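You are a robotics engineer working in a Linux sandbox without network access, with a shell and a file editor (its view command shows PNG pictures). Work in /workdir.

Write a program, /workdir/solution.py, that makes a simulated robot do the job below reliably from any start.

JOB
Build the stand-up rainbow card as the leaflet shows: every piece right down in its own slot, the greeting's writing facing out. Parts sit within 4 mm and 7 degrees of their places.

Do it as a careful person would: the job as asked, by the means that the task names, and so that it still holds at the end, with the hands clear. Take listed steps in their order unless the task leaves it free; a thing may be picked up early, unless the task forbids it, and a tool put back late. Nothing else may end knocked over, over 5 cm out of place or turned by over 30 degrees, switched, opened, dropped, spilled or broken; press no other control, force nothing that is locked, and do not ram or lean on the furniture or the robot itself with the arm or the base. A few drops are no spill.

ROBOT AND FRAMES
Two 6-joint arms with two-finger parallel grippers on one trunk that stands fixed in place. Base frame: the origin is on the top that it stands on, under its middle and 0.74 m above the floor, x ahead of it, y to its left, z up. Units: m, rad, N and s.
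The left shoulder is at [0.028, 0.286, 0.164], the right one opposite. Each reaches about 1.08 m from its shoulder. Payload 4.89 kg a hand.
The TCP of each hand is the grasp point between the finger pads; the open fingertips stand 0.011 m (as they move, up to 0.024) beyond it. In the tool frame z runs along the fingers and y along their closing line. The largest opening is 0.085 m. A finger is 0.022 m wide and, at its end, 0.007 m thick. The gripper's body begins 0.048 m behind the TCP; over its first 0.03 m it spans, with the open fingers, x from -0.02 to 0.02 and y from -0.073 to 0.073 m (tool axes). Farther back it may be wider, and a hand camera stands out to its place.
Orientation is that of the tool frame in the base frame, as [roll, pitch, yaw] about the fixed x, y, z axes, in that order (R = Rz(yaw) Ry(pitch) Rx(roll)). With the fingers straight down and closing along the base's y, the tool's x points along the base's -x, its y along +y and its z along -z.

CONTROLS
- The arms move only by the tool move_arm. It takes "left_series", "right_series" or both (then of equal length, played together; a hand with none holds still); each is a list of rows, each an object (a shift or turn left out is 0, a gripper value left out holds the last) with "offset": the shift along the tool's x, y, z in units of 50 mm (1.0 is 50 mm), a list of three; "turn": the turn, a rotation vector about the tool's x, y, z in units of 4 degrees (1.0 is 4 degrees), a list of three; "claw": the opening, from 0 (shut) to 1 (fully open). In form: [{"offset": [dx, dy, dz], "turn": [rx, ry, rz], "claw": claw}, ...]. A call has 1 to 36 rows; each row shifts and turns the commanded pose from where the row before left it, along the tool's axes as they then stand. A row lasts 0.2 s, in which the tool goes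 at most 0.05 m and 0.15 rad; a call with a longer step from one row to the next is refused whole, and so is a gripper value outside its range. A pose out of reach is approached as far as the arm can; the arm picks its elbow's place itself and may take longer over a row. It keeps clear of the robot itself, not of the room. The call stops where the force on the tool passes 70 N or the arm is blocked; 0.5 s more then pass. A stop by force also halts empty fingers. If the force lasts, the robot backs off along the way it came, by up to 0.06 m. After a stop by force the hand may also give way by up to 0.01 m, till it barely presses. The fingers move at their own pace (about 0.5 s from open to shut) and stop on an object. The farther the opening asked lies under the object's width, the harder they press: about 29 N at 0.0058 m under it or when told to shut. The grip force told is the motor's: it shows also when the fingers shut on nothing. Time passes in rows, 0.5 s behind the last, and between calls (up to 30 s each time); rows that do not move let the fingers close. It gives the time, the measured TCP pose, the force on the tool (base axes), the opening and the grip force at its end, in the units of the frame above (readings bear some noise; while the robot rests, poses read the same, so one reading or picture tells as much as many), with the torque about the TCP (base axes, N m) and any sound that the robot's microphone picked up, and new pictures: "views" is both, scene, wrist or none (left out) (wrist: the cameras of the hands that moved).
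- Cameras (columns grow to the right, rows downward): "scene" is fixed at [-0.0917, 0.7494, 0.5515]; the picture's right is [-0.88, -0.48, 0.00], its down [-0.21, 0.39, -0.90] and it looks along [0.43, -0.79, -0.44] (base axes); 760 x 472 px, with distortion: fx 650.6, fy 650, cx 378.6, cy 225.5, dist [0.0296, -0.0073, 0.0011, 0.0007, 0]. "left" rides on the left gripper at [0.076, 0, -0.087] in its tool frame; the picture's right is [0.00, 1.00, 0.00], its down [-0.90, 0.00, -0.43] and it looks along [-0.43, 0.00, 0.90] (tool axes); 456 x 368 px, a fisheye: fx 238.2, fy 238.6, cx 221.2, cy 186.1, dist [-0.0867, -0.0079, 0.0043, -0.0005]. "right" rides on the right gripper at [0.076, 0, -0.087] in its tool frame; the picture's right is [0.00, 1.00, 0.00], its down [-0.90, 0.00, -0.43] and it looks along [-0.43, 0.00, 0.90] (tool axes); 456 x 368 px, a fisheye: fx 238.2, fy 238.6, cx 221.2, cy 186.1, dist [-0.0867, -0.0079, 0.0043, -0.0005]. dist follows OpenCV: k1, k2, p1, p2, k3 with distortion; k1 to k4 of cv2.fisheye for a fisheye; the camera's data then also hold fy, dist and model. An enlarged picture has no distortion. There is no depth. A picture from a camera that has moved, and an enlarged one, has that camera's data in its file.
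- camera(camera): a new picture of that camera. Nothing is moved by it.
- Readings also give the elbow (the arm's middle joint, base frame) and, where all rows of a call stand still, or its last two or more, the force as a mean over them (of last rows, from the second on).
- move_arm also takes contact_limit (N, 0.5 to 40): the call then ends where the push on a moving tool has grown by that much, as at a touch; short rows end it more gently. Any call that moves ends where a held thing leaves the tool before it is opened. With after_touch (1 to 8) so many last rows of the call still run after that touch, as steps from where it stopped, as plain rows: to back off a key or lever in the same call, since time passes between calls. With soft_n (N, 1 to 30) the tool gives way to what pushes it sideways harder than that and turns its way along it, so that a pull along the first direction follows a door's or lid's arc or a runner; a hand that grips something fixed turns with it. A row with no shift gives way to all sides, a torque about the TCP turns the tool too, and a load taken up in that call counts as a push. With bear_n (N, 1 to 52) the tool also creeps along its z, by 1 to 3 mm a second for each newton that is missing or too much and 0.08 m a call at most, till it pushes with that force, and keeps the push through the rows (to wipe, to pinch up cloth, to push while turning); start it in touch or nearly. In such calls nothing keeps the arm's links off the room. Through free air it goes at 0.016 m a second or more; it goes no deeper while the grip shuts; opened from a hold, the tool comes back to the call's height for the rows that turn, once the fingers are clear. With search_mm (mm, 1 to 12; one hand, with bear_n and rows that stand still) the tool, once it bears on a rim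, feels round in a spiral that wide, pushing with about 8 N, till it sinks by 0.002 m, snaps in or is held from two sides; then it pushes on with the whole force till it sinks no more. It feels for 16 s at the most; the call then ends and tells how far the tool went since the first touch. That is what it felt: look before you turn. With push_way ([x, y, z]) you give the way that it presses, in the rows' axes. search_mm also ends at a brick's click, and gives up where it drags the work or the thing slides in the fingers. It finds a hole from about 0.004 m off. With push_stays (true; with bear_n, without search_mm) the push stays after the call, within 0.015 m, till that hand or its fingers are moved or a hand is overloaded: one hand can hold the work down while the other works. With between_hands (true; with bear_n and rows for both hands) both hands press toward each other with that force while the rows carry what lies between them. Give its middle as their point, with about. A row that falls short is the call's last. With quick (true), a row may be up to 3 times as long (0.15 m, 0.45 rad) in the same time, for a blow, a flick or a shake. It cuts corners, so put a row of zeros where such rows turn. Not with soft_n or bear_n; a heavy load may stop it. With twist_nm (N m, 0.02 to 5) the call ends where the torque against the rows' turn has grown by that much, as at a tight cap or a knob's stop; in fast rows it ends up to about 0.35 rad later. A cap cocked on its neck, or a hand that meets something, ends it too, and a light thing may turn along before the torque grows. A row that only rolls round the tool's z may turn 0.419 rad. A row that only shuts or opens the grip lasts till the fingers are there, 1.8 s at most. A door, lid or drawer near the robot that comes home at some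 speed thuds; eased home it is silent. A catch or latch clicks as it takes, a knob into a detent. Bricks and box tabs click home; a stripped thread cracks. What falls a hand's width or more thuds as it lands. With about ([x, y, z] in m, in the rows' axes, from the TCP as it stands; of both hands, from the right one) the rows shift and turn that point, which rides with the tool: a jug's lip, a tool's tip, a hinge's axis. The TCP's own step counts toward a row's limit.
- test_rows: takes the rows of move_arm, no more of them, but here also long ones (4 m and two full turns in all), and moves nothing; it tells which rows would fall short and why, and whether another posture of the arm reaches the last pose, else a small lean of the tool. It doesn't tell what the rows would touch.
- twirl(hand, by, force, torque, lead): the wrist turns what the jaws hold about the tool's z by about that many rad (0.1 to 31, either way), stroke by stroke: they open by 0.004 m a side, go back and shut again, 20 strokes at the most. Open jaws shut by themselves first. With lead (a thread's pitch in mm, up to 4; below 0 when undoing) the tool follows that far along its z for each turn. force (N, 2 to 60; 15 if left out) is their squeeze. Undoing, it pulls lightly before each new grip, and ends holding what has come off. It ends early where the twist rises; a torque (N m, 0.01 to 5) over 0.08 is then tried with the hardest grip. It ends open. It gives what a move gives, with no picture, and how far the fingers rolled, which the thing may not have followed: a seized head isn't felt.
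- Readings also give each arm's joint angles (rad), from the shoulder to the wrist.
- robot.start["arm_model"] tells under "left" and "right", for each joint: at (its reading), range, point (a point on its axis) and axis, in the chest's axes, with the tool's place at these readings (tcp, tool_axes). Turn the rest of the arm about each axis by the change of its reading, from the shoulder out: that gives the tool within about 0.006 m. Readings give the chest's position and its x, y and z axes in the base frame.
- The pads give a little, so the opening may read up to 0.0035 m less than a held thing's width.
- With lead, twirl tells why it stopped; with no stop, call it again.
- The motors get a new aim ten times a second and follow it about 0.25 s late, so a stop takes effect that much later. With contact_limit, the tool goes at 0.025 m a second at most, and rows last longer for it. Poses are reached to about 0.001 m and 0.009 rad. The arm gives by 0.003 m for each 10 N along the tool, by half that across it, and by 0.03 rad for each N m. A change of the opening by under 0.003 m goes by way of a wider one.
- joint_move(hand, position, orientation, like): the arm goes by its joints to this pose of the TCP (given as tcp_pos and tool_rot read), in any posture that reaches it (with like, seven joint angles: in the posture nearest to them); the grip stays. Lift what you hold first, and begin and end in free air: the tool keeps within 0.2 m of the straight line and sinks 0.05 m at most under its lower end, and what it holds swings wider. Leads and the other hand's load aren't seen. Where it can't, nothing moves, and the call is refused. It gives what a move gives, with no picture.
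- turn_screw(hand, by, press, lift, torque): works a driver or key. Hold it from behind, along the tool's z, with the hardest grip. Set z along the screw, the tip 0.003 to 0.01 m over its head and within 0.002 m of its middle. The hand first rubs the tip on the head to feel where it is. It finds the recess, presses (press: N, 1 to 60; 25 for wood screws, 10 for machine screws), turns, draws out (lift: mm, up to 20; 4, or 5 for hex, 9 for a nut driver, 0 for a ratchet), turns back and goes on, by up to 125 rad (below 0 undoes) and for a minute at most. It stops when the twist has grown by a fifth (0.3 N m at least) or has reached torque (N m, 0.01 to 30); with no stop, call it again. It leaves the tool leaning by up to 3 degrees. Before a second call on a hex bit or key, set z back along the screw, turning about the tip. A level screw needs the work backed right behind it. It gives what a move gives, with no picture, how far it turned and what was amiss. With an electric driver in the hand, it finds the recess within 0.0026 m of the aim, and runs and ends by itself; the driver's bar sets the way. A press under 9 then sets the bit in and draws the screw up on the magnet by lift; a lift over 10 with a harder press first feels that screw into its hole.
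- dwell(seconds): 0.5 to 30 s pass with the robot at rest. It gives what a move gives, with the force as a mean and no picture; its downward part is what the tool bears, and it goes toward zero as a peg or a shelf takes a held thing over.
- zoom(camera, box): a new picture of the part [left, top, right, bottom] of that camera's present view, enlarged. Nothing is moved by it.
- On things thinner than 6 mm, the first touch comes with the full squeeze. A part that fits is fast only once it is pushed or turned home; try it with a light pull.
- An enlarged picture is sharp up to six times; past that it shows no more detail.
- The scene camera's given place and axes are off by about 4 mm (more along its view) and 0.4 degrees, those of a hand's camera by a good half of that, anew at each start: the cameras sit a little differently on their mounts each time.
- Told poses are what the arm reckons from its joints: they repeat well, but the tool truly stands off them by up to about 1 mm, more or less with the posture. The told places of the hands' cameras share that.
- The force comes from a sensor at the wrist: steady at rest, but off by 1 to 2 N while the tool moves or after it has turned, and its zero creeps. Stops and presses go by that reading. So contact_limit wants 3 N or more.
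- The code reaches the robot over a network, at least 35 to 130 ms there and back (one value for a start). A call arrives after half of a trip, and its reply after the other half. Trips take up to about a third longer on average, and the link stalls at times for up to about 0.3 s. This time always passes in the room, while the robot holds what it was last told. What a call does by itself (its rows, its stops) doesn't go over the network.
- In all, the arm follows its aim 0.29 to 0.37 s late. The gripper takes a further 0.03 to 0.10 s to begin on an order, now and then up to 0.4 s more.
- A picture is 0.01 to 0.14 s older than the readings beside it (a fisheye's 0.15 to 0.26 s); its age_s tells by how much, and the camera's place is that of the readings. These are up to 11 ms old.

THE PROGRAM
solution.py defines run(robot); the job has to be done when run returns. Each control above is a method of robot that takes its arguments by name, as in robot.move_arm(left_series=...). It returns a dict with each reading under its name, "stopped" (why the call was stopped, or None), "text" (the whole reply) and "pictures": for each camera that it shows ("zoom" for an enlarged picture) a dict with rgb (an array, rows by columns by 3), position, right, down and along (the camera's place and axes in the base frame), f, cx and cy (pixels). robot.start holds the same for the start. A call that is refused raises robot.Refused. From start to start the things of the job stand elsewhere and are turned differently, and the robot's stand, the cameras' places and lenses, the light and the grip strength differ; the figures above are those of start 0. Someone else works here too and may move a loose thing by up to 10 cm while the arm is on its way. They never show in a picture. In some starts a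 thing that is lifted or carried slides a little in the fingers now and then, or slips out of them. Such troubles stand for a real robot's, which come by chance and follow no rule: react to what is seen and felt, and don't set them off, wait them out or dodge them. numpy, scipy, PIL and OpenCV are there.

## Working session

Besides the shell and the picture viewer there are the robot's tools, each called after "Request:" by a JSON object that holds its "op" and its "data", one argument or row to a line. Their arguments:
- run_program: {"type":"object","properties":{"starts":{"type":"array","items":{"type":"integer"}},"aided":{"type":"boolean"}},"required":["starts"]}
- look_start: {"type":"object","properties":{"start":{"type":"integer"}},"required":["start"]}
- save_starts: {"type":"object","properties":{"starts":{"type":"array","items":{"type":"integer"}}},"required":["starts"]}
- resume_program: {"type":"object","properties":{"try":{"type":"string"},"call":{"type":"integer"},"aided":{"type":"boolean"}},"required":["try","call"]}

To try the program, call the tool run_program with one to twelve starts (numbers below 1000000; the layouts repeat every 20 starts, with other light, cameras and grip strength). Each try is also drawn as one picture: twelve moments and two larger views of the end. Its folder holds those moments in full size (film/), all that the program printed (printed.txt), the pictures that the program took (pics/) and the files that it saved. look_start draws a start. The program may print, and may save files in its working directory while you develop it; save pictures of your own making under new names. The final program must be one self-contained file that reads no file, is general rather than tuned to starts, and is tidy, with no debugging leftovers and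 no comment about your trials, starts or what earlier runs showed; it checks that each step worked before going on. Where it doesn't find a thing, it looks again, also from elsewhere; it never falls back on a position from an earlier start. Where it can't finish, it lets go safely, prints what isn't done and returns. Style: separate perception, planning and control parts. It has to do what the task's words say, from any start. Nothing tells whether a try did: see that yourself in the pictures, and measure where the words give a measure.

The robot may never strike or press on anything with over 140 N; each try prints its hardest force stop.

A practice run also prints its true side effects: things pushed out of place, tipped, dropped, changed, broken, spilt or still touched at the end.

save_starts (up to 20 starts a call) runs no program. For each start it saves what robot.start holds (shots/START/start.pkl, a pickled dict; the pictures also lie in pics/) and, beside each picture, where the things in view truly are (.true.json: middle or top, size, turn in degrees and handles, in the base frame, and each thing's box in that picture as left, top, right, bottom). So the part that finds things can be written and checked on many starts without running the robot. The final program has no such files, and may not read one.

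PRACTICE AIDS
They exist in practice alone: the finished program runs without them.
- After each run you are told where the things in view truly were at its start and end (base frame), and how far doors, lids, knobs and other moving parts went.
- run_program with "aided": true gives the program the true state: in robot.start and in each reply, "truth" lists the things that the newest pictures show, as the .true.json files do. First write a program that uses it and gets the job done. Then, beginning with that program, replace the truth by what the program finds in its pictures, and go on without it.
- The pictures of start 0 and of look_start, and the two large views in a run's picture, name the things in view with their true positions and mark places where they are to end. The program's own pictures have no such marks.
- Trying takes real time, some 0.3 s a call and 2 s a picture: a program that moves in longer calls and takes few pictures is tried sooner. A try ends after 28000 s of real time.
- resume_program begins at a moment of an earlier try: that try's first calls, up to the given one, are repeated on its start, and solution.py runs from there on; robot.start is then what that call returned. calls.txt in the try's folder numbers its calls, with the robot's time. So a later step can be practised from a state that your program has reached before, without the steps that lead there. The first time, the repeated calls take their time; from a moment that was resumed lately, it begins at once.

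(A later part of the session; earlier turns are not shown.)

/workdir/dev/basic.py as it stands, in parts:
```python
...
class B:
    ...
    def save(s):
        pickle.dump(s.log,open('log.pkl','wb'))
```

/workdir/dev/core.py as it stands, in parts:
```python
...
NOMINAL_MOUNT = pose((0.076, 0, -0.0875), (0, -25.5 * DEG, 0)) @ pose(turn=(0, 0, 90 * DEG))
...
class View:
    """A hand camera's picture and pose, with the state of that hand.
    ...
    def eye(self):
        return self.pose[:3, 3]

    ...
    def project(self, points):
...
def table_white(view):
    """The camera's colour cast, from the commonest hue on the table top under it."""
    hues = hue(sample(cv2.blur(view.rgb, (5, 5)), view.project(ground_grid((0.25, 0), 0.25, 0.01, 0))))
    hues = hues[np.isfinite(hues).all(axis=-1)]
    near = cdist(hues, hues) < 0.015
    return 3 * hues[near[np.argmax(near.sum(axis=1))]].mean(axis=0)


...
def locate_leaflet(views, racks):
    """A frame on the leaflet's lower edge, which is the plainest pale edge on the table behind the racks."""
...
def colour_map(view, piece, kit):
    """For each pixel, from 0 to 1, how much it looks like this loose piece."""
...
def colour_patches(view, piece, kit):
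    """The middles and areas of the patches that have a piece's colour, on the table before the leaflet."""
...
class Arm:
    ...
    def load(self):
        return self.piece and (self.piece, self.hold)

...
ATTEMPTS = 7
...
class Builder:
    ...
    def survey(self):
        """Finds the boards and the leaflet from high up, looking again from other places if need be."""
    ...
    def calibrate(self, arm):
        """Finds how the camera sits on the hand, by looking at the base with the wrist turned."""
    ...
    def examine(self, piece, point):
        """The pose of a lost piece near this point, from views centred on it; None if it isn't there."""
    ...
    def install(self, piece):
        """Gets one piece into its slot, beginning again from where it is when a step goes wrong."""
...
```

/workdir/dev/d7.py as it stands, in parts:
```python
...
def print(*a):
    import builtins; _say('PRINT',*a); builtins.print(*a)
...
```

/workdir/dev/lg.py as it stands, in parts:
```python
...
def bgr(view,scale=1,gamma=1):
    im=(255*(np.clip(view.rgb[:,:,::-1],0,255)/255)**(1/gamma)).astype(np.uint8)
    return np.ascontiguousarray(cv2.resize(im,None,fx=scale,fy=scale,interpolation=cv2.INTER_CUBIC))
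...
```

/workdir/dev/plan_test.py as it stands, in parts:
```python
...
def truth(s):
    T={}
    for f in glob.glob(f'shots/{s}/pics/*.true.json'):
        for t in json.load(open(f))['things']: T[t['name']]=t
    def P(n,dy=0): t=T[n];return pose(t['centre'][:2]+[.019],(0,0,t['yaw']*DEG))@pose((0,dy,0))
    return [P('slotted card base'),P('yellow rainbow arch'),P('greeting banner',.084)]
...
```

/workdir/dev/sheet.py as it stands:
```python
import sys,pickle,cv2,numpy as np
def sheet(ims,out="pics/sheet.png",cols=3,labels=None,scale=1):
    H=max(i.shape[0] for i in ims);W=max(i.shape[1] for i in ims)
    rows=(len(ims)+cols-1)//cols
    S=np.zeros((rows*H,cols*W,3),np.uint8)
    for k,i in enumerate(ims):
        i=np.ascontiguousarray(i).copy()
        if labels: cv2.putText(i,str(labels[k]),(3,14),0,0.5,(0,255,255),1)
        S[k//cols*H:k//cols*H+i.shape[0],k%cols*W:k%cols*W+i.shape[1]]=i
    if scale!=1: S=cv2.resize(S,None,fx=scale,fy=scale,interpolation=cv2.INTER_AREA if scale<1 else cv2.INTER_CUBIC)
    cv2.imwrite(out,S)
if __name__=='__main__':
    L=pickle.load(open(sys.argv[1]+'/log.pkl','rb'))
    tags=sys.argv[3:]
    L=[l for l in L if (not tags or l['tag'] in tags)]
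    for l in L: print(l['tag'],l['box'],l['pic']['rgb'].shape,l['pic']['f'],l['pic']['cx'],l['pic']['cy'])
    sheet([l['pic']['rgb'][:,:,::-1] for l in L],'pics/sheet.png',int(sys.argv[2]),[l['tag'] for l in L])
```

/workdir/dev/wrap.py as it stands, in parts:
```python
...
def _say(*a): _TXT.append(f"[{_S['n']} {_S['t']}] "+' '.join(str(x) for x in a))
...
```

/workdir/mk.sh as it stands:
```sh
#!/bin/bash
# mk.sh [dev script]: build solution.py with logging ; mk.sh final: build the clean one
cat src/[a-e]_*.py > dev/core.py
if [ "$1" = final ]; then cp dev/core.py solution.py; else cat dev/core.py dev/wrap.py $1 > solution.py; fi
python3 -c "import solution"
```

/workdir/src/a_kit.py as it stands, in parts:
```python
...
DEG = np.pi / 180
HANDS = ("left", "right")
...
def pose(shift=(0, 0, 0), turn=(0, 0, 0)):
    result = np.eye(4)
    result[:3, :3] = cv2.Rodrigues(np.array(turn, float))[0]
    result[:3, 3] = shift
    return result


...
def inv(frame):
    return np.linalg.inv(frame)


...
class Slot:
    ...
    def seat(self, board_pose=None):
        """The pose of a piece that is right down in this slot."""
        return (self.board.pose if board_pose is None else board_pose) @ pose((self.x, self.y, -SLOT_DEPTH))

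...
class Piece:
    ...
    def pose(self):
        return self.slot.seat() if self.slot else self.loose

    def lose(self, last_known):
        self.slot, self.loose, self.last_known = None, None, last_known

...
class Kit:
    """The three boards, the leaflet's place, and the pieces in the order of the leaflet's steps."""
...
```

Request:
{"op": "run_program", "data": {
  "starts": [35354,36355,37356,38357,39358,40359,41360,42361,43362,44363,45369,46371]
}}

```text
start 35354: the program ran to its end; ended at 820 s after 455 calls; force stops 0; side effects: none; picture: runs/048_start35354/film.png
truly, at the start (base frame, m): slotted card base middle [0.207, -0.06, 0.01], turned -28.0 degrees; greeting banner middle [0.209, -0.32, 0.024], turned -84.0 degrees; paper cloud middle [0.256, -0.268, 0.03], turned -84.0 degrees; paper cloud middle [0.266, -0.362, 0.03], turned -84.0 degrees; purple rainbow arch middle [0.195, 0.21, 0.034], turned -84.0 degrees; blue rainbow arch middle [0.229, 0.214, 0.04], turned -84.0 degrees; green rainbow arch middle [0.263, 0.217, 0.046], turned -84.0 degrees; yellow rainbow arch middle [0.297, 0.221, 0.052], turned -84.0 degrees; orange rainbow arch middle [0.33, 0.224, 0.058], turned -84.0 degrees; red rainbow arch middle [0.364, 0.228, 0.064], turned -84.0 degrees; pink paper balloon middle [0.313, -0.267, 0.071], turned -84.0 degrees; teal paper balloon middle [0.321, -0.351, 0.083], turned -84.0 degrees; purple paper balloon middle [0.38, -0.342, 0.086], turned -84.0 degrees; paper sun middle [0.371, -0.263, 0.083], turned -84.0 degrees; sky panel middle [0.397, 0.231, 0.09], turned -84.0 degrees; rainbow card leaflet middle [0.55, -0.023, 0.133], turned -86.0 degrees
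truly, at the end (base frame, m): slotted card base middle [0.206, -0.062, 0.01], turned -29.0 degrees; greeting banner middle [0.175, -0.116, 0.024], turned -29.0 degrees; paper cloud middle [0.122, -0.071, 0.03], turned -29.0 degrees; paper cloud middle [0.242, -0.138, 0.03], turned -29.0 degrees; purple rainbow arch middle [0.189, -0.092, 0.034], turned -29.0 degrees; blue rainbow arch middle [0.196, -0.081, 0.04], turned -29.0 degrees; green rainbow arch middle [0.202, -0.069, 0.046], turned -29.0 degrees; yellow rainbow arch middle [0.208, -0.058, 0.052], turned -29.0 degrees; orange rainbow arch middle [0.214, -0.048, 0.058], turned -29.0 degrees; red rainbow arch middle [0.221, -0.035, 0.064], turned -29.0 degrees; pink paper balloon middle [0.299, -0.063, 0.071], turned -29.0 degrees; teal paper balloon middle [0.272, -0.047, 0.083], turned -29.0 degrees; purple paper balloon middle [0.221, -0.017, 0.086], turned -29.0 degrees; paper sun middle [0.168, 0.011, 0.083], turned -29.0 degrees; sky panel middle [0.235, -0.009, 0.09], turned -29.0 degrees; narrow drying rack middle [0.293, -0.311, 0.01], turned -84.0 degrees
The card is built.

start 36355: the program ran to its end; ended at 698 s after 408 calls; force stops 0; side effects: none; picture: runs/048_start36355/film.png
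truly, at the start (base frame, m): slotted card base middle [0.148, 0.212, 0.01], turned -136.0 degrees; greeting banner middle [0.255, -0.045, 0.024], turned -90.0 degrees; paper cloud middle [0.307, 0.002, 0.03], turned -90.0 degrees; paper cloud middle [0.307, -0.092, 0.03], turned -90.0 degrees; purple rainbow arch middle [0.238, 0.46, 0.034], turned -90.0 degrees; blue rainbow arch middle [0.272, 0.46, 0.04], turned -90.0 degrees; green rainbow arch middle [0.306, 0.46, 0.046], turned -90.0 degrees; yellow rainbow arch middle [0.34, 0.46, 0.052], turned -90.0 degrees; orange rainbow arch middle [0.374, 0.46, 0.058], turned -90.0 degrees; red rainbow arch middle [0.408, 0.46, 0.064], turned -90.0 degrees; pink paper balloon middle [0.364, -0.003, 0.071], turned -90.0 degrees; teal paper balloon middle [0.363, -0.087, 0.083], turned -90.0 degrees; purple paper balloon middle [0.422, -0.085, 0.086], turned -90.0 degrees; paper sun middle [0.422, -0.005, 0.083], turned -90.0 degrees; sky panel middle [0.441, 0.46, 0.09], turned -90.0 degrees; wide drying rack middle [0.34, 0.46, 0.01], turned -90.0 degrees
truly, at the end (base frame, m): slotted card base middle [0.146, 0.215, 0.01], turned -135.0 degrees; greeting banner middle [0.101, 0.259, 0.024], turned -135.0 degrees; paper cloud middle [0.16, 0.298, 0.03], turned -135.0 degrees; paper cloud middle [0.062, 0.2, 0.03], turned -135.0 degrees; purple rainbow arch middle [0.121, 0.239, 0.034], turned -135.0 degrees; blue rainbow arch middle [0.13, 0.23, 0.04], turned -135.0 degrees; green rainbow arch middle [0.139, 0.221, 0.046], turned -135.0 degrees; yellow rainbow arch middle [0.148, 0.212, 0.052], turned -135.0 degrees; orange rainbow arch middle [0.158, 0.202, 0.058], turned -135.0 degrees; red rainbow arch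 middle [0.168, 0.193, 0.064], turned -135.0 degrees; pink paper balloon middle [0.119, 0.124, 0.071], turned -135.0 degrees; teal paper balloon middle [0.142, 0.147, 0.083], turned -135.0 degrees; purple paper balloon middle [0.183, 0.189, 0.086], turned -135.0 degrees; paper sun middle [0.226, 0.231, 0.083], turned -135.0 degrees; sky panel middle [0.188, 0.172, 0.09], turned -135.0 degrees; rainbow card leaflet middle [0.584, 0.191, 0.133], turned -88.0 degrees
The orange arch: the hand does not get over it.
The card is built.

start 37356: the program ran to its end; ended at 713 s after 398 calls; force stops 0; side effects: none; picture: runs/048_start37356/film.png
truly, at the start (base frame, m): slotted card base middle [0.311, -0.032, 0.01], turned 4.0 degrees; greeting banner middle [0.266, -0.262, 0.024], turned -87.0 degrees; paper cloud middle [0.316, -0.213, 0.03], turned -87.0 degrees; paper cloud middle [0.32, -0.307, 0.03], turned -87.0 degrees; purple rainbow arch middle [0.238, 0.238, 0.034], turned -88.0 degrees; blue rainbow arch middle [0.272, 0.239, 0.04], turned -88.0 degrees; green rainbow arch middle [0.306, 0.24, 0.046], turned -88.0 degrees; yellow rainbow arch middle [0.34, 0.242, 0.052], turned -88.0 degrees; orange rainbow arch middle [0.374, 0.243, 0.058], turned -88.0 degrees; red rainbow arch middle [0.408, 0.244, 0.064], turned -88.0 degrees; pink paper balloon middle [0.373, -0.215, 0.071], turned -87.0 degrees; teal paper balloon middle [0.376, -0.299, 0.083], turned -87.0 degrees; purple paper balloon middle [0.435, -0.294, 0.086], turned -87.0 degrees; paper sun middle [0.432, -0.214, 0.083], turned -87.0 degrees; sky panel middle [0.441, 0.245, 0.09], turned -88.0 degrees; rainbow card leaflet middle [0.602, 0.074, 0.133], turned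 -87.0 degrees
truly, at the end (base frame, m): slotted card base middle [0.311, -0.035, 0.01], turned 3.0 degrees; greeting banner middle [0.314, -0.098, 0.024], turned 3.0 degrees; paper cloud middle [0.245, -0.088, 0.03], turned 3.0 degrees; paper cloud middle [0.383, -0.08, 0.03], turned 3.0 degrees; purple rainbow arch middle [0.313, -0.07, 0.034], turned 3.0 degrees; blue rainbow arch middle [0.312, -0.057, 0.04], turned 3.0 degrees; green rainbow arch middle [0.311, -0.044, 0.046], turned 3.0 degrees; yellow rainbow arch middle [0.311, -0.031, 0.052], turned 3.0 degrees; orange rainbow arch middle [0.31, -0.019, 0.058], turned 3.0 degrees; red rainbow arch middle [0.309, -0.004, 0.064], turned 3.0 degrees; pink paper balloon middle [0.391, 0.014, 0.071], turned 3.0 degrees; teal paper balloon middle [0.358, 0.012, 0.083], turned 3.0 degrees; purple paper balloon middle [0.301, 0.009, 0.086], turned 3.0 degrees; paper sun middle [0.241, 0.006, 0.083], turned 3.0 degrees; sky panel middle [0.308, 0.025, 0.09], turned 3.0 degrees; narrow drying rack middle [0.352, -0.258, 0.01], turned -87.0 degrees
The card is built.

start 38357: the program ran to its end; ended at 742 s after 410 calls; force stops 0; side effects: none; picture: runs/048_start38357/film.png
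truly, at the start (base frame, m): slotted card base middle [0.204, -0.005, 0.01], turned 81.0 degrees; greeting banner middle [0.26, -0.252, 0.024], turned -90.0 degrees; paper cloud middle [0.312, -0.205, 0.03], turned -90.0 degrees; paper cloud middle [0.312, -0.299, 0.03], turned -90.0 degrees; purple rainbow arch middle [0.238, 0.263, 0.034], turned -87.0 degrees; blue rainbow arch middle [0.272, 0.265, 0.04], turned -87.0 degrees; green rainbow arch middle [0.306, 0.267, 0.046], turned -87.0 degrees; yellow rainbow arch middle [0.34, 0.268, 0.052], turned -87.0 degrees; orange rainbow arch middle [0.374, 0.27, 0.058], turned -87.0 degrees; red rainbow arch middle [0.408, 0.272, 0.064], turned -87.0 degrees; pink paper balloon middle [0.368, -0.21, 0.071], turned -90.0 degrees; teal paper balloon middle [0.367, -0.294, 0.083], turned -90.0 degrees; purple paper balloon middle [0.427, -0.292, 0.086], turned -90.0 degrees; paper sun middle [0.427, -0.212, 0.083], turned -90.0 degrees; sky panel middle [0.44, 0.274, 0.09], turned -87.0 degrees; rainbow card leaflet middle [0.589, -0.055, 0.133], turned -86.0 degrees
truly, at the end (base frame, m): slotted card base middle [0.206, -0.005, 0.01], turned 81.0 degrees; greeting banner middle [0.269, -0.015, 0.024], turned 81.0 degrees; paper cloud middle [0.244, -0.081, 0.03], turned 81.0 degrees; paper cloud middle [0.265, 0.055, 0.03], turned 81.0 degrees; purple rainbow arch middle [0.241, -0.011, 0.034], turned 81.0 degrees; blue rainbow arch middle [0.228, -0.009, 0.04], turned 81.0 degrees; green rainbow arch middle [0.215, -0.006, 0.046], turned 81.0 degrees; yellow rainbow arch middle [0.203, -0.005, 0.052], turned 81.0 degrees; orange rainbow arch middle [0.19, -0.003, 0.058], turned 81.0 degrees; red rainbow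 arch middle [0.176, -0.001, 0.064], turned 81.0 degrees; pink paper balloon middle [0.174, 0.083, 0.071], turned 81.0 degrees; teal paper balloon middle [0.169, 0.051, 0.083], turned 81.0 degrees; purple paper balloon middle [0.162, -0.007, 0.086], turned 81.0 degrees; paper sun middle [0.15, -0.066, 0.083], turned 81.0 degrees; sky panel middle [0.147, 0.004, 0.09], turned 81.0 degrees; wide drying rack middle [0.34, 0.268, 0.01], turned -87.0 degrees
The card is built.

start 39358: the program ran to its end; ended at 726 s after 416 calls; force stops 0; side effects: none; picture: runs/048_start39358/film.png
truly, at the start (base frame, m): slotted card base middle [0.331, 0.13, 0.01], turned -8.0 degrees; greeting banner middle [0.265, -0.133, 0.024], turned -90.0 degrees; paper cloud middle [0.317, -0.086, 0.03], turned -90.0 degrees; paper cloud middle [0.318, -0.18, 0.03], turned -90.0 degrees; purple rainbow arch middle [0.239, 0.422, 0.034], turned -88.0 degrees; blue rainbow arch middle [0.273, 0.424, 0.04], turned -88.0 degrees; green rainbow arch middle [0.307, 0.425, 0.046], turned -88.0 degrees; yellow rainbow arch middle [0.341, 0.426, 0.052], turned -88.0 degrees; orange rainbow arch middle [0.375, 0.427, 0.058], turned -88.0 degrees; red rainbow arch middle [0.409, 0.428, 0.064], turned -88.0 degrees; pink paper balloon middle [0.374, -0.09, 0.071], turned -90.0 degrees; teal paper balloon middle [0.373, -0.174, 0.083], turned -90.0 degrees; purple paper balloon middle [0.433, -0.172, 0.086], turned -90.0 degrees; paper sun middle [0.433, -0.092, 0.083], turned -90.0 degrees; sky panel middle [0.442, 0.43, 0.09], turned -88.0 degrees; rainbow card leaflet middle [0.607, 0.097, 0.133], turned -93.0 degrees
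truly, at the end (base frame, m): slotted card base middle [0.331, 0.128, 0.01], turned -9.0 degrees; greeting banner middle [0.321, 0.066, 0.024], turned -9.0 degrees; paper cloud middle [0.256, 0.09, 0.03], turned -9.0 degrees; paper cloud middle [0.392, 0.069, 0.03], turned -9.0 degrees; purple rainbow arch middle [0.326, 0.093, 0.034], turned -9.0 degrees; blue rainbow arch middle [0.328, 0.106, 0.04], turned -9.0 degrees; green rainbow arch middle [0.33, 0.119, 0.046], turned -9.0 degrees; yellow rainbow arch middle [0.332, 0.132, 0.052], turned -9.0 degrees; orange rainbow arch middle [0.334, 0.146, 0.058], turned -9.0 degrees; red rainbow arch middle [0.336, 0.159, 0.064], turned -9.0 degrees; pink paper balloon middle [0.42, 0.16, 0.071], turned -9.0 degrees; teal paper balloon middle [0.387, 0.165, 0.083], turned -9.0 degrees; purple paper balloon middle [0.331, 0.174, 0.086], turned -9.0 degrees; paper sun middle [0.271, 0.183, 0.083], turned -9.0 degrees; sky panel middle [0.34, 0.187, 0.09], turned -9.0 degrees; wide drying rack middle [0.341, 0.426, 0.01], turned -88.0 degrees
The card is built.

start 40359: the program ran to its end; ended at 1459 s after 767 calls; force stops 0; side effects: none; picture: runs/048_start40359/film.png
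truly, at the start (base frame, m): slotted card base middle [0.314, 0.105, 0.01], turned 56.0 degrees; greeting banner middle [0.255, -0.145, 0.024], turned -91.0 degrees; paper cloud middle [0.307, -0.099, 0.03], turned -91.0 degrees; paper cloud middle [0.306, -0.192, 0.03], turned -91.0 degrees; purple rainbow arch middle [0.238, 0.36, 0.034], turned -90.0 degrees; blue rainbow arch middle [0.272, 0.36, 0.04], turned -90.0 degrees; green rainbow arch middle [0.306, 0.36, 0.046], turned -90.0 degrees; yellow rainbow arch middle [0.34, 0.36, 0.052], turned -90.0 degrees; orange rainbow arch middle [0.374, 0.36, 0.058], turned -90.0 degrees; red rainbow arch middle [0.408, 0.36, 0.064], turned -90.0 degrees; pink paper balloon middle [0.364, -0.104, 0.071], turned -91.0 degrees; teal paper balloon middle [0.361, -0.188, 0.083], turned -91.0 degrees; purple paper balloon middle [0.421, -0.187, 0.086], turned -91.0 degrees; paper sun middle [0.423, -0.107, 0.083], turned -91.0 degrees; sky panel middle [0.441, 0.36, 0.09], turned -90.0 degrees; wide drying rack middle [0.34, 0.36, 0.01], turned -90.0 degrees
truly, at the end (base frame, m): slotted card base middle [0.314, 0.105, 0.01], turned 56.0 degrees; greeting banner middle [0.366, 0.069, 0.024], turned 56.0 degrees; paper cloud middle [0.43, -0.06, 0.027], turned 176.0 degrees; paper cloud middle [0.306, -0.192, 0.03], turned -91.0 degrees; purple rainbow arch middle [0.238, 0.36, 0.034], turned -90.0 degrees; blue rainbow arch middle [0.272, 0.36, 0.04], turned -90.0 degrees; green rainbow arch middle [0.306, 0.36, 0.046], turned -90.0 degrees; yellow rainbow arch middle [0.34, 0.36, 0.052], turned -90.0 degrees; orange rainbow arch middle [0.374, 0.36, 0.058], turned -90.0 degrees; red rainbow arch middle [0.408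, 0.36, 0.064], turned -90.0 degrees; pink paper balloon middle [0.365, -0.104, 0.071], turned -91.0 degrees; teal paper balloon middle [0.361, -0.188, 0.083], turned -91.0 degrees; purple paper balloon middle [0.421, -0.187, 0.086], turned -91.0 degrees; paper sun middle [0.423, -0.108, 0.083], turned -91.0 degrees; sky panel middle [0.441, 0.36, 0.09], turned -90.0 degrees; wide drying rack middle [0.34, 0.36, 0.01], turned -90.0 degrees
The left cloud: it slipped out of the fingers.
The left cloud: it has fallen and is not seen.
The left cloud: it has fallen and is not seen.
The left cloud: it has fallen and is not seen.
The left cloud: it has fallen and is not seen.
The left cloud: it has fallen and is not seen.
The left cloud: it has fallen and is not seen.
Stopped: the left cloud could not be put in. Not done: left cloud, right cloud, purple arch, blue arch, green arch, yellow arch, orange arch, red arch, sun, purple balloon, teal balloon, pink balloon, sky panel.

start 41360: the program ran to its end; ended at 705 s after 406 calls; force stops 0; side effects: none; picture: runs/048_start41360/film.png
truly, at the start (base frame, m): slotted card base middle [0.238, -0.044, 0.01], turned 6.0 degrees; greeting banner middle [0.262, -0.277, 0.024], turned -84.0 degrees; paper cloud middle [0.309, -0.225, 0.03], turned -84.0 degrees; paper cloud middle [0.319, -0.319, 0.03], turned -84.0 degrees; purple rainbow arch middle [0.238, 0.267, 0.034], turned -87.0 degrees; blue rainbow arch middle [0.272, 0.269, 0.04], turned -87.0 degrees; green rainbow arch middle [0.306, 0.271, 0.046], turned -87.0 degrees; yellow rainbow arch middle [0.34, 0.273, 0.052], turned -87.0 degrees; orange rainbow arch middle [0.374, 0.275, 0.058], turned -87.0 degrees; red rainbow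 arch middle [0.408, 0.276, 0.064], turned -87.0 degrees; pink paper balloon middle [0.366, -0.224, 0.071], turned -84.0 degrees; teal paper balloon middle [0.373, -0.308, 0.083], turned -84.0 degrees; purple paper balloon middle [0.433, -0.3, 0.086], turned -84.0 degrees; paper sun middle [0.425, -0.22, 0.083], turned -84.0 degrees; sky panel middle [0.44, 0.278, 0.09], turned -87.0 degrees; rainbow card leaflet middle [0.605, -0.018, 0.133], turned -93.0 degrees
truly, at the end (base frame, m): slotted card base middle [0.239, -0.046, 0.01], turned 6.0 degrees; greeting banner middle [0.245, -0.108, 0.024], turned 6.0 degrees; paper cloud middle [0.175, -0.101, 0.03], turned 6.0 degrees; paper cloud middle [0.312, -0.088, 0.03], turned 6.0 degrees; purple rainbow arch middle [0.242, -0.081, 0.034], turned 6.0 degrees; blue rainbow arch middle [0.241, -0.068, 0.04], turned 6.0 degrees; green rainbow arch middle [0.24, -0.055, 0.046], turned 6.0 degrees; yellow rainbow arch middle [0.238, -0.042, 0.052], turned 6.0 degrees; orange rainbow arch middle [0.237, -0.029, 0.058], turned 6.0 degrees; red rainbow arch middle [0.236, -0.016, 0.064], turned 6.0 degrees; pink paper balloon middle [0.316, 0.007, 0.071], turned 6.0 degrees; teal paper balloon middle [0.284, 0.004, 0.083], turned 6.0 degrees; purple paper balloon middle [0.226, -0.002, 0.086], turned 6.0 degrees; paper sun middle [0.167, -0.008, 0.083], turned 6.0 degrees; sky panel middle [0.232, 0.013, 0.09], turned 6.0 degrees; narrow drying rack middle [0.347, -0.269, 0.01], turned -84.0 degrees
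The card is built.

start 42361: the program ran to its end; ended at 725 s after 399 calls; force stops 0; side effects: none; picture: runs/048_start42361/film.png
truly, at the start (base frame, m): slotted card base middle [0.308, 0.114, 0.01], turned 80.0 degrees; greeting banner middle [0.21, -0.144, 0.024], turned -91.0 degrees; paper cloud middle [0.263, -0.098, 0.03], turned -91.0 degrees; paper cloud middle [0.261, -0.192, 0.03], turned -91.0 degrees; purple rainbow arch middle [0.193, 0.387, 0.034], turned -80.0 degrees; blue rainbow arch middle [0.226, 0.393, 0.04], turned -80.0 degrees; green rainbow arch middle [0.26, 0.398, 0.046], turned -80.0 degrees; yellow rainbow arch middle [0.293, 0.404, 0.052], turned -80.0 degrees; orange rainbow arch middle [0.327, 0.41, 0.058], turned -80.0 degrees; red rainbow arch middle [0.36, 0.416, 0.064], turned -80.0 degrees; pink paper balloon middle [0.319, -0.104, 0.071], turned -91.0 degrees; teal paper balloon middle [0.316, -0.188, 0.083], turned -91.0 degrees; purple paper balloon middle [0.376, -0.187, 0.086], turned -91.0 degrees; paper sun middle [0.378, -0.107, 0.083], turned -91.0 degrees; sky panel middle [0.393, 0.421, 0.09], turned -80.0 degrees; rainbow card leaflet middle [0.546, 0.123, 0.133], turned -89.0 degrees
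truly, at the end (base frame, m): slotted card base middle [0.312, 0.113, 0.01], turned 79.0 degrees; greeting banner middle [0.374, 0.1, 0.024], turned 79.0 degrees; paper cloud middle [0.347, 0.036, 0.03], turned 79.0 degrees; paper cloud middle [0.373, 0.171, 0.03], turned 79.0 degrees; purple rainbow arch middle [0.346, 0.106, 0.034], turned 79.0 degrees; blue rainbow arch middle [0.333, 0.109, 0.04], turned 79.0 degrees; green rainbow arch middle [0.321, 0.111, 0.046], turned 79.0 degrees; yellow rainbow arch middle [0.308, 0.113, 0.052], turned 79.0 degrees; orange rainbow arch middle [0.295, 0.116, 0.058], turned 79.0 degrees; red rainbow arch middle [0.281, 0.118, 0.064], turned 79.0 degrees; pink paper balloon middle [0.283, 0.202, 0.071], turned 79.0 degrees; teal paper balloon middle [0.277, 0.17, 0.083], turned 79.0 degrees; purple paper balloon middle [0.266, 0.113, 0.086], turned 79.0 degrees; paper sun middle [0.255, 0.055, 0.083], turned 79.0 degrees; sky panel middle [0.253, 0.124, 0.09], turned 79.0 degrees; rainbow card leaflet middle [0.546, 0.123, 0.133], turned -89.0 degrees
The card is built.

start 43362: the program ran to its end; ended at 678 s after 408 calls; force stops 0; side effects: none; picture: runs/048_start43362/film.png
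truly, at the start (base frame, m): slotted card base middle [0.212, 0.085, 0.01], turned 4.0 degrees; greeting banner middle [0.263, -0.202, 0.024], turned -91.0 degrees; paper cloud middle [0.316, -0.156, 0.03], turned -91.0 degrees; paper cloud middle [0.315, -0.25, 0.03], turned -91.0 degrees; purple rainbow arch middle [0.238, 0.31, 0.034], turned -90.0 degrees; blue rainbow arch middle [0.272, 0.31, 0.04], turned -90.0 degrees; green rainbow arch middle [0.306, 0.31, 0.046], turned -90.0 degrees; yellow rainbow arch middle [0.34, 0.31, 0.052], turned -90.0 degrees; orange rainbow arch middle [0.374, 0.31, 0.058], turned -90.0 degrees; red rainbow arch middle [0.408, 0.31, 0.064], turned -90.0 degrees; pink paper balloon middle [0.372, -0.161, 0.071], turned -91.0 degrees; teal paper balloon middle [0.37, -0.245, 0.083], turned -91.0 degrees; purple paper balloon middle [0.43, -0.244, 0.086], turned -91.0 degrees; paper sun middle [0.431, -0.164, 0.083], turned -91.0 degrees; sky panel middle [0.441, 0.31, 0.09], turned -90.0 degrees; rainbow card leaflet middle [0.594, 0.098, 0.133], turned -88.0 degrees
truly, at the end (base frame, m): slotted card base middle [0.211, 0.082, 0.01], turned 3.0 degrees; greeting banner middle [0.215, 0.019, 0.024], turned 3.0 degrees; paper cloud middle [0.145, 0.029, 0.03], turned 3.0 degrees; paper cloud middle [0.283, 0.037, 0.03], turned 3.0 degrees; purple rainbow arch middle [0.213, 0.047, 0.034], turned 3.0 degrees; blue rainbow arch middle [0.213, 0.06, 0.04], turned 3.0 degrees; green rainbow arch middle [0.212, 0.073, 0.046], turned 3.0 degrees; yellow rainbow arch middle [0.211, 0.086, 0.052], turned 3.0 degrees; orange rainbow arch middle [0.211, 0.098, 0.058], turned 3.0 degrees; red rainbow arch middle [0.21, 0.113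, 0.064], turned 3.0 degrees; pink paper balloon middle [0.292, 0.131, 0.071], turned 3.0 degrees; teal paper balloon middle [0.259, 0.129, 0.083], turned 3.0 degrees; purple paper balloon middle [0.201, 0.126, 0.086], turned 3.0 degrees; paper sun middle [0.141, 0.123, 0.083], turned 3.0 degrees; sky panel middle [0.208, 0.142, 0.09], turned 3.0 degrees; wide drying rack middle [0.34, 0.31, 0.01], turned -90.0 degrees
The card is built.

start 44363: the program ran to its end; ended at 1451 s after 832 calls; force stops 0; side effects: none; picture: runs/048_start44363/film.png
truly, at the start (base frame, m): slotted card base middle [0.195, 0.027, 0.01], turned 72.0 degrees; greeting banner middle [0.206, -0.204, 0.024], turned -93.0 degrees; paper cloud middle [0.261, -0.16, 0.03], turned -93.0 degrees; paper cloud middle [0.256, -0.253, 0.03], turned -93.0 degrees; purple rainbow arch middle [0.188, 0.335, 0.034], turned -95.0 degrees; blue rainbow arch middle [0.222, 0.332, 0.04], turned -95.0 degrees; green rainbow arch middle [0.256, 0.329, 0.046], turned -95.0 degrees; yellow rainbow arch middle [0.29, 0.326, 0.052], turned -95.0 degrees; orange rainbow arch middle [0.324, 0.323, 0.058], turned -95.0 degrees; red rainbow arch middle [0.358, 0.32, 0.064], turned -95.0 degrees; pink paper balloon middle [0.317, -0.167, 0.071], turned -93.0 degrees; teal paper balloon middle [0.311, -0.251, 0.083], turned -93.0 degrees; purple paper balloon middle [0.371, -0.253, 0.086], turned -93.0 degrees; paper sun middle [0.376, -0.173, 0.083], turned -93.0 degrees; sky panel middle [0.39, 0.317, 0.09], turned -95.0 degrees; rainbow card leaflet middle [0.54, 0.074, 0.133], turned -89.0 degrees
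truly, at the end (base frame, m): slotted card base middle [0.195, 0.027, 0.01], turned 72.0 degrees; greeting banner middle [0.255, 0.008, 0.024], turned 72.0 degrees; paper cloud middle [0.221, -0.054, 0.03], turned 72.0 degrees; paper cloud middle [0.284, 0.06, 0.022], turned 91.0 degrees; purple rainbow arch middle [0.188, 0.335, 0.034], turned -95.0 degrees; blue rainbow arch middle [0.222, 0.332, 0.04], turned -95.0 degrees; green rainbow arch middle [0.256, 0.329, 0.046], turned -95.0 degrees; yellow rainbow arch middle [0.29, 0.326, 0.052], turned -95.0 degrees; orange rainbow arch middle [0.324, 0.323, 0.058], turned -95.0 degrees; red rainbow arch middle [0.358, 0.32, 0.064], turned -95.0 degrees; pink paper balloon middle [0.318, -0.167, 0.071], turned -93.0 degrees; teal paper balloon middle [0.315, -0.251, 0.083], turned -93.0 degrees; purple paper balloon middle [0.375, -0.253, 0.086], turned -93.0 degrees; paper sun middle [0.378, -0.173, 0.083], turned -93.0 degrees; sky panel middle [0.39, 0.317, 0.09], turned -95.0 degrees; wide drying rack middle [0.29, 0.326, 0.01], turned -95.0 degrees
The right cloud: it slipped out of the fingers.
The right cloud: it has fallen and is not seen.
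The right cloud: it has fallen and is not seen.
The right cloud: it has fallen and is not seen.
The right cloud: it has fallen and is not seen.
The right cloud: it has fallen and is not seen.
The right cloud: it has fallen and is not seen.
Stopped: the right cloud could not be put in. Not done: right cloud, purple arch, blue arch, green arch, yellow arch, orange arch, red arch, sun, purple balloon, teal balloon, pink balloon, sky panel.

start 45369: the program ran to its end; ended at 718 s after 416 calls; force stops 0; side effects: none; picture: runs/048_start45369/film.png
truly, at the start (base frame, m): slotted card base middle [0.372, -0.032, 0.01], turned 95.0 degrees; greeting banner middle [0.269, -0.258, 0.024], turned -87.0 degrees; paper cloud middle [0.318, -0.208, 0.03], turned -87.0 degrees; paper cloud middle [0.324, -0.302, 0.03], turned -87.0 degrees; purple rainbow arch middle [0.239, 0.217, 0.034], turned -82.0 degrees; blue rainbow arch middle [0.272, 0.221, 0.04], turned -82.0 degrees; green rainbow arch middle [0.306, 0.226, 0.046], turned -82.0 degrees; yellow rainbow arch middle [0.34, 0.231, 0.052], turned -82.0 degrees; orange rainbow arch middle [0.373, 0.236, 0.058], turned -82.0 degrees; red rainbow arch middle [0.407, 0.241, 0.064], turned -82.0 degrees; pink paper balloon middle [0.375, -0.21, 0.071], turned -87.0 degrees; teal paper balloon middle [0.379, -0.294, 0.083], turned -87.0 degrees; purple paper balloon middle [0.439, -0.288, 0.086], turned -87.0 degrees; paper sun middle [0.434, -0.208, 0.083], turned -87.0 degrees; sky panel middle [0.439, 0.246, 0.09], turned -82.0 degrees; rainbow card leaflet middle [0.607, -0.015, 0.133], turned -89.0 degrees
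truly, at the end (base frame, m): slotted card base middle [0.374, -0.034, 0.01], turned 95.0 degrees; greeting banner middle [0.437, -0.029, 0.024], turned 95.0 degrees; paper cloud middle [0.428, -0.099, 0.03], turned 95.0 degrees; paper cloud middle [0.417, 0.038, 0.03], turned 95.0 degrees; purple rainbow arch middle [0.409, -0.032, 0.034], turned 95.0 degrees; blue rainbow arch middle [0.396, -0.032, 0.04], turned 95.0 degrees; green rainbow arch middle [0.383, -0.033, 0.046], turned 95.0 degrees; yellow rainbow arch middle [0.371, -0.035, 0.052], turned 95.0 degrees; orange rainbow arch middle [0.357, -0.036, 0.058], turned 95.0 degrees; red rainbow arch middle [0.343, -0.036, 0.064], turned 95.0 degrees; pink paper balloon middle [0.323, 0.045, 0.071], turned 95.0 degrees; teal paper balloon middle [0.327, 0.012, 0.083], turned 95.0 degrees; purple paper balloon middle [0.33, -0.046, 0.086], turned 95.0 degrees; paper sun middle [0.334, -0.106, 0.083], turned 95.0 degrees; sky panel middle [0.314, -0.039, 0.09], turned 95.0 degrees; narrow drying rack middle [0.354, -0.253, 0.01], turned -86.0 degrees
The card is built.

start 46371: the program ran to its end; ended at 748 s after 412 calls; force stops 0; side effects: none; picture: runs/048_start46371/film.png
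truly, at the start (base frame, m): slotted card base middle [0.188, 0.006, 0.01], turned 91.0 degrees; greeting banner middle [0.205, -0.245, 0.024], turned -90.0 degrees; paper cloud middle [0.257, -0.198, 0.03], turned -90.0 degrees; paper cloud middle [0.257, -0.292, 0.03], turned -90.0 degrees; purple rainbow arch middle [0.195, 0.261, 0.034], turned -92.0 degrees; blue rainbow arch middle [0.229, 0.259, 0.04], turned -92.0 degrees; green rainbow arch middle [0.263, 0.258, 0.046], turned -92.0 degrees; yellow rainbow arch middle [0.297, 0.257, 0.052], turned -92.0 degrees; orange rainbow arch middle [0.331, 0.255, 0.058], turned -92.0 degrees; red rainbow arch middle [0.365, 0.254, 0.064], turned -92.0 degrees; pink paper balloon middle [0.314, -0.203, 0.071], turned -90.0 degrees; teal paper balloon middle [0.313, -0.287, 0.083], turned -90.0 degrees; purple paper balloon middle [0.372, -0.285, 0.086], turned -90.0 degrees; paper sun middle [0.372, -0.205, 0.083], turned -90.0 degrees; sky panel middle [0.398, 0.253, 0.09], turned -92.0 degrees; rainbow card leaflet middle [0.547, -0.046, 0.133], turned -94.0 degrees
truly, at the end (base frame, m): slotted card base middle [0.192, 0.006, 0.01], turned 92.0 degrees; greeting banner middle [0.255, 0.009, 0.024], turned 92.0 degrees; paper cloud middle [0.244, -0.061, 0.03], turned 92.0 degrees; paper cloud middle [0.239, 0.077, 0.03], turned 92.0 degrees; purple rainbow arch middle [0.227, 0.007, 0.034], turned 92.0 degrees; blue rainbow arch middle [0.214, 0.007, 0.04], turned 92.0 degrees; green rainbow arch middle [0.201, 0.007, 0.046], turned 92.0 degrees; yellow rainbow arch middle [0.188, 0.006, 0.052], turned 92.0 degrees; orange rainbow arch middle [0.176, 0.006, 0.058], turned 92.0 degrees; red rainbow arch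 middle [0.162, 0.005, 0.064], turned 92.0 degrees; pink paper balloon middle [0.145, 0.087, 0.071], turned 92.0 degrees; teal paper balloon middle [0.145, 0.055, 0.083], turned 92.0 degrees; purple paper balloon middle [0.147, -0.003, 0.086], turned 92.0 degrees; paper sun middle [0.15, -0.063, 0.083], turned 92.0 degrees; sky panel middle [0.132, 0.004, 0.09], turned 92.0 degrees; wide drying rack middle [0.297, 0.257, 0.01], turned -92.0 degrees
The card is built.
```

```bash
cd /workdir; python3 - <<'E'
import glob,os
from PIL import Image,ImageDraw
W=Image.new('RGB',(1750,700))
for j,s in enumerate((40359,44363)):
    d=f'runs/048_start{s}';fs=sorted(glob.glob(d+'/pics/*.png'),key=lambda f:int(os.path.basename(f).split('_')[0]))
    calls=[l.split() for l in open(d+'/calls.txt')];cams=[c[0] for c in calls if c[-1]=='camera'];print(s,'camera calls',cams[:8],len(fs))
    i=[k for k,f in enumerate(fs) if f.endswith('right.png') and int(os.path.basename(f).split('_')[0])>60][0]
    print([os.path.basename(f)[:-4] for f in fs[i:i+14]])
    for k,f in enumerate(fs[i+4:i+9]):
        im=Image.open(f).convert('RGB');im.thumbnail((350,350));ImageDraw.Draw(im).text((2,2),os.path.basename(f),fill=(255,0,0));W.paste(im,(350*k,350*j))
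W.save('dev/m.png')
E
```

```text
40359 camera calls ['3', '4', '78', '79', '118', '119', '151', '152'] 277
['097_right', '098_zoom', '099_zoom', '100_zoom', '104_zoom', '108_zoom', '114_zoom', '117_zoom', '123_zoom', '129_zoom', '130_zoom', '134_zoom', '137_zoom', '143_left']
44363 camera calls ['3', '4', '115', '116', '155', '156', '189', '190'] 307
['141_right', '142_zoom', '143_zoom', '144_zoom', '148_zoom', '149_zoom', '152_zoom', '158_zoom', '164_zoom', '165_zoom', '168_zoom', '172_zoom', '173_zoom', '176_zoom']
```

View /workdir/dev/m.png

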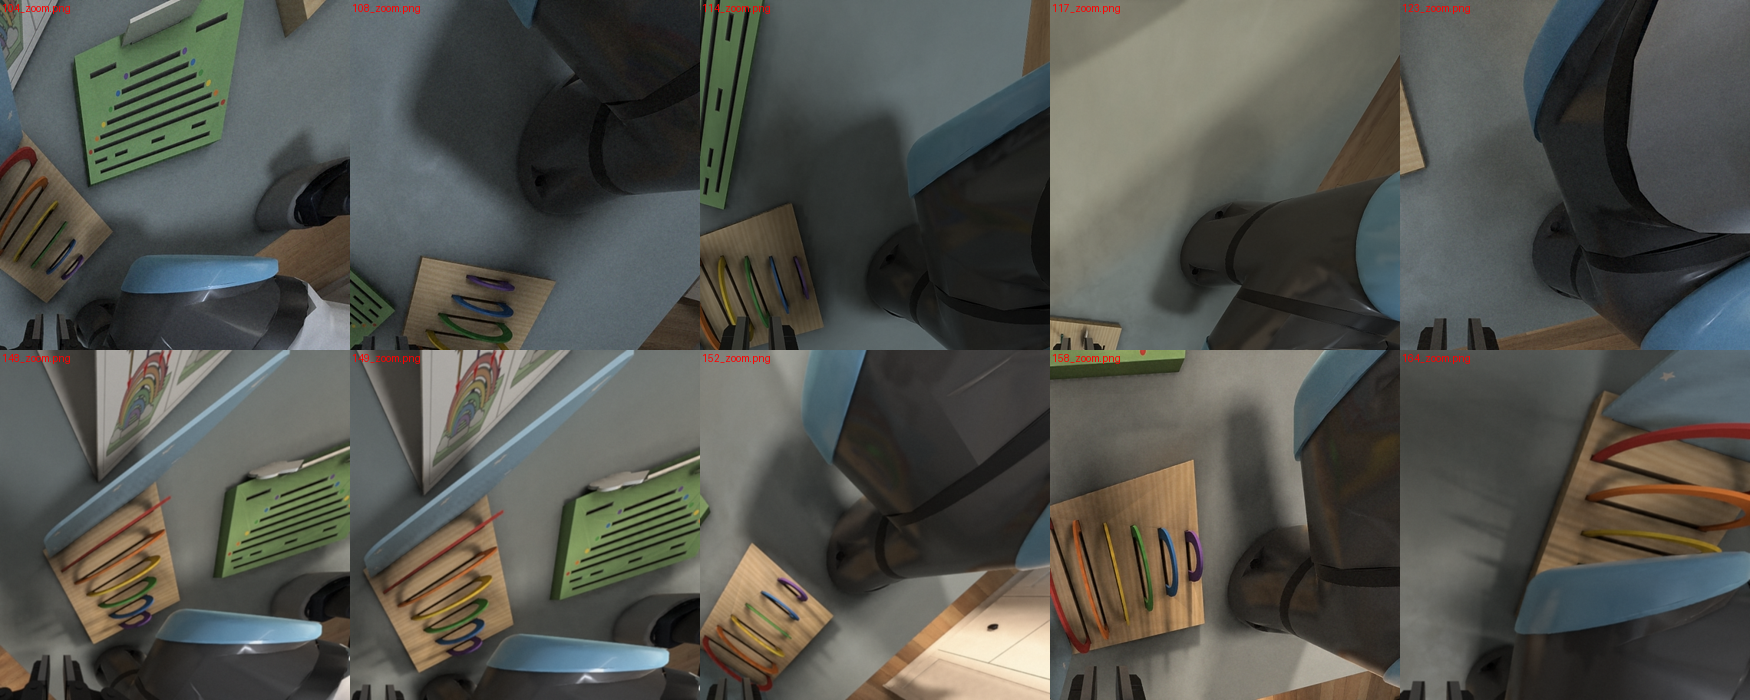

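```bash
cd /workdir && cat > dev/t_pale.py <<'E'
from lg import *
from plan_test import truth,R
def view(s,n):
    f=glob.glob(f'runs/048_start{s}/pics/{n:03d}_*.png')[0];p=json.load(open(f[:-4]+'.json'));p['rgb']=cv2.imread(f)[:,:,::-1]
    C=np.eye(4);C[:3]=np.c_[p['right'],p['down'],p['along'],p['position']];T=C@inv(NOMINAL_MOUNT)
    v=View(p,C,np.ones(3),T,.012);return View(p,C,table_white(v),T,.012)
def kit(s,i,base):
    K=Kit()
    for b,f in zip(K.boards,truth(s%20)): b.pose=f
    K.base.pose=pose((*base[:2],.019),(0,0,base[2]*DEG))
    for p in K.pieces[:i]: p.slot=p.goal
    K.pieces[i].lose(K.pieces[i].goal.seat());return K,K.pieces[i]
CASES=[(40359,1,(.314,.105,56),(96,97),(.43,-.06,.027)),(44363,2,(.195,.027,72),(140,141),(.284,.06,.022))]
if __name__=='__main__':
  rows=[]
  for s,i,base,ns,true in CASES:
    K,p=kit(s,i,base);V=[view(s,n) for n in ns];K.leaflet=locate_leaflet(V,K.racks);row=[]
    for v in V:
        im=bgr(v);m=cv2.cvtColor((colour_map(v,p,K)*255).astype(np.uint8),cv2.COLOR_GRAY2BGR)
        for a in (im,m): cv2.circle(a,tuple(v.project(np.array(true)).astype(int)),22,(0,0,255))
        row+=[im[:290],m[:290]]
        print(s,K.leaflet[0,3].round(3),[(*(m[:2]*100).round().astype(int).tolist(),int(a*1e6)) for m,a in colour_patches(v,p,K)])
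    rows.append(np.hstack(row))
  cv2.imwrite('dev/m.png',np.vstack(rows))
E
python3 dev/t_pale.py
```

```text
40359 0.483 [(1, -40, 1156), (10, -33, 5924), (-3, -36, 276), (0, -33, 56), (-3, -32, 92), (0, -29, 59), (-1, -26, 72), (43, -8, 192), (18, 36, 2879), (26, 36, 84)]
40359 0.483 [(15, 39, 10551), (17, 31, 6016), (6, 36, 92), (0, 42, 244), (5, 42, 112), (40, 47, 108)]
44363 0.445 [(6, -30, 4868), (-1, -35, 148), (-1, -26, 160), (6, -7, 164), (28, 7, 156), (21, 33, 624), (16, 31, 475), (39, 35, 52), (17, 37, 52)]
44363 0.445 [(3, 19, 84), (23, 46, 22216), (-1, 32, 296), (21, 36, 2039), (2, 34, 491), (4, 37, 303), (7, 38, 64), (40, 41, 283), (0, 44, 1080), (4, 45, 1220), (8, 50, 1215), (13, 51, 607)]
```

View /workdir/dev/m.png

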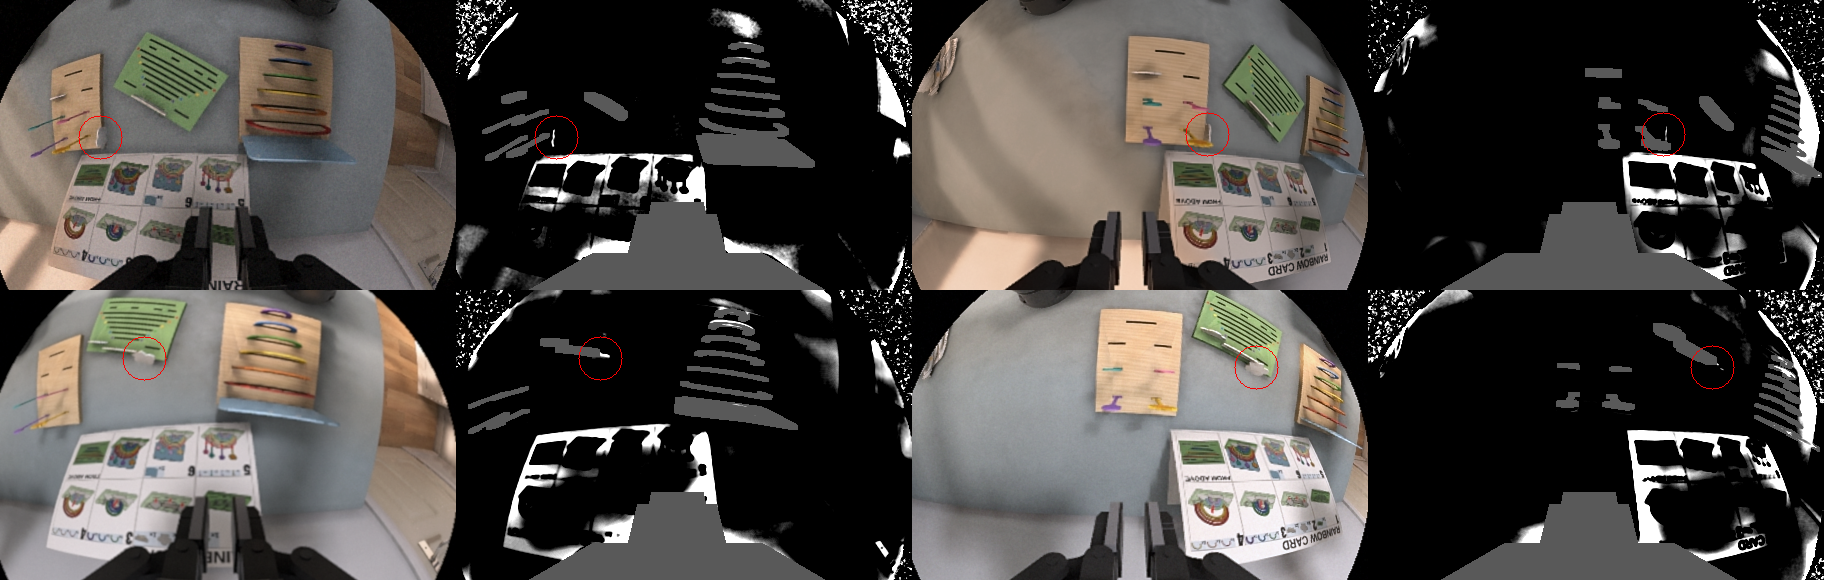

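```bash
cd /workdir && sed -n '74,77p' runs/048_start40359/calls.txt | tr '\n' ';'; sed -n '111,114p' runs/048_start44363/calls.txt | tr '\n' ';'; cat > dev/d9.py <<'E'

# practice set-up: a cloud leans on a board (048_start40359 call 77, 048_start44363 call 114)
def print(*a):
    import builtins; _say('PRINT',*a); builtins.print(*a)
def _dev(robot):
    global ATTEMPTS
    robot.start=dict(robot.start,pictures={h:robot.camera(camera=h)['pictures'][h] for h in HANDS})
    i,true=(1,(.43,-.075,.019)) if robot.start['time_s']<155 else (2,(.28,.07,.019))
    s=Builder(robot);k=s.kit;c=k.pieces[i];c.slot=None
    for p in k.pieces[:i]: p.slot=p.goal
    s.survey()
    for a in s.arms.values(): s.calibrate(a)
    c.lose(c.goal.seat());ATTEMPTS=4
    if LOOK_ONLY:
        for d in ((0,0,0),(.03,.03,0),(-.03,-.02,0)): print(s.examine(c,np.add(true,d)) is not None)
    else:
        try: s.install(c);print('ok')
        except Trouble as e: print('FAIL',e)
    raise SystemExit(1)
LOOK_ONLY=True
E
./mk.sh dev/d9.py
```

```text
74 128.9 s test_rows;75 132.3 s move_arm;76 132.4 s test_rows;77 134.9 s move_arm;111 207.6 s test_rows;112 212.9 s move_arm;113 213.0 s test_rows;114 215.6 s move_arm;
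```

Request:
{"op": "resume_program", "data": {
  "try": "048_start40359",
  "call": 77
}}

```text
start 40359: the program crashed; ended at 271 s after 80 calls; force stops 0; side effects: none; picture: runs/049_start40359/film.png
truly, at the start (base frame, m): slotted card base middle [0.314, 0.105, 0.01], turned 56.0 degrees; greeting banner middle [0.255, -0.145, 0.024], turned -91.0 degrees; paper cloud middle [0.307, -0.099, 0.03], turned -91.0 degrees; paper cloud middle [0.306, -0.192, 0.03], turned -91.0 degrees; purple rainbow arch middle [0.238, 0.36, 0.034], turned -90.0 degrees; blue rainbow arch middle [0.272, 0.36, 0.04], turned -90.0 degrees; green rainbow arch middle [0.306, 0.36, 0.046], turned -90.0 degrees; yellow rainbow arch middle [0.34, 0.36, 0.052], turned -90.0 degrees; orange rainbow arch middle [0.374, 0.36, 0.058], turned -90.0 degrees; red rainbow arch middle [0.408, 0.36, 0.064], turned -90.0 degrees; pink paper balloon middle [0.364, -0.104, 0.071], turned -91.0 degrees; teal paper balloon middle [0.361, -0.188, 0.083], turned -91.0 degrees; purple paper balloon middle [0.421, -0.187, 0.086], turned -91.0 degrees; paper sun middle [0.423, -0.107, 0.083], turned -91.0 degrees; sky panel middle [0.441, 0.36, 0.09], turned -90.0 degrees; wide drying rack middle [0.34, 0.36, 0.01], turned -90.0 degrees
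truly, at the end (base frame, m): slotted card base middle [0.314, 0.105, 0.01], turned 56.0 degrees; greeting banner middle [0.366, 0.069, 0.024], turned 56.0 degrees; paper cloud middle [0.43, -0.06, 0.027], turned 176.0 degrees; paper cloud middle [0.306, -0.192, 0.03], turned -91.0 degrees; purple rainbow arch middle [0.238, 0.36, 0.034], turned -90.0 degrees; blue rainbow arch middle [0.272, 0.36, 0.04], turned -90.0 degrees; green rainbow arch middle [0.306, 0.36, 0.046], turned -90.0 degrees; yellow rainbow arch middle [0.34, 0.36, 0.052], turned -90.0 degrees; orange rainbow arch middle [0.374, 0.36, 0.058], turned -90.0 degrees; red rainbow arch middle [0.408, 0.36, 0.064], turned -90.0 degrees; pink paper balloon middle [0.365, -0.104, 0.071], turned -91.0 degrees; teal paper balloon middle [0.361, -0.188, 0.083], turned -91.0 degrees; purple paper balloon middle [0.421, -0.187, 0.086], turned -91.0 degrees; paper sun middle [0.423, -0.108, 0.083], turned -91.0 degrees; sky panel middle [0.441, 0.36, 0.09], turned -90.0 degrees; narrow drying rack middle [0.34, -0.146, 0.01], turned -91.0 degrees
False
False
False
```

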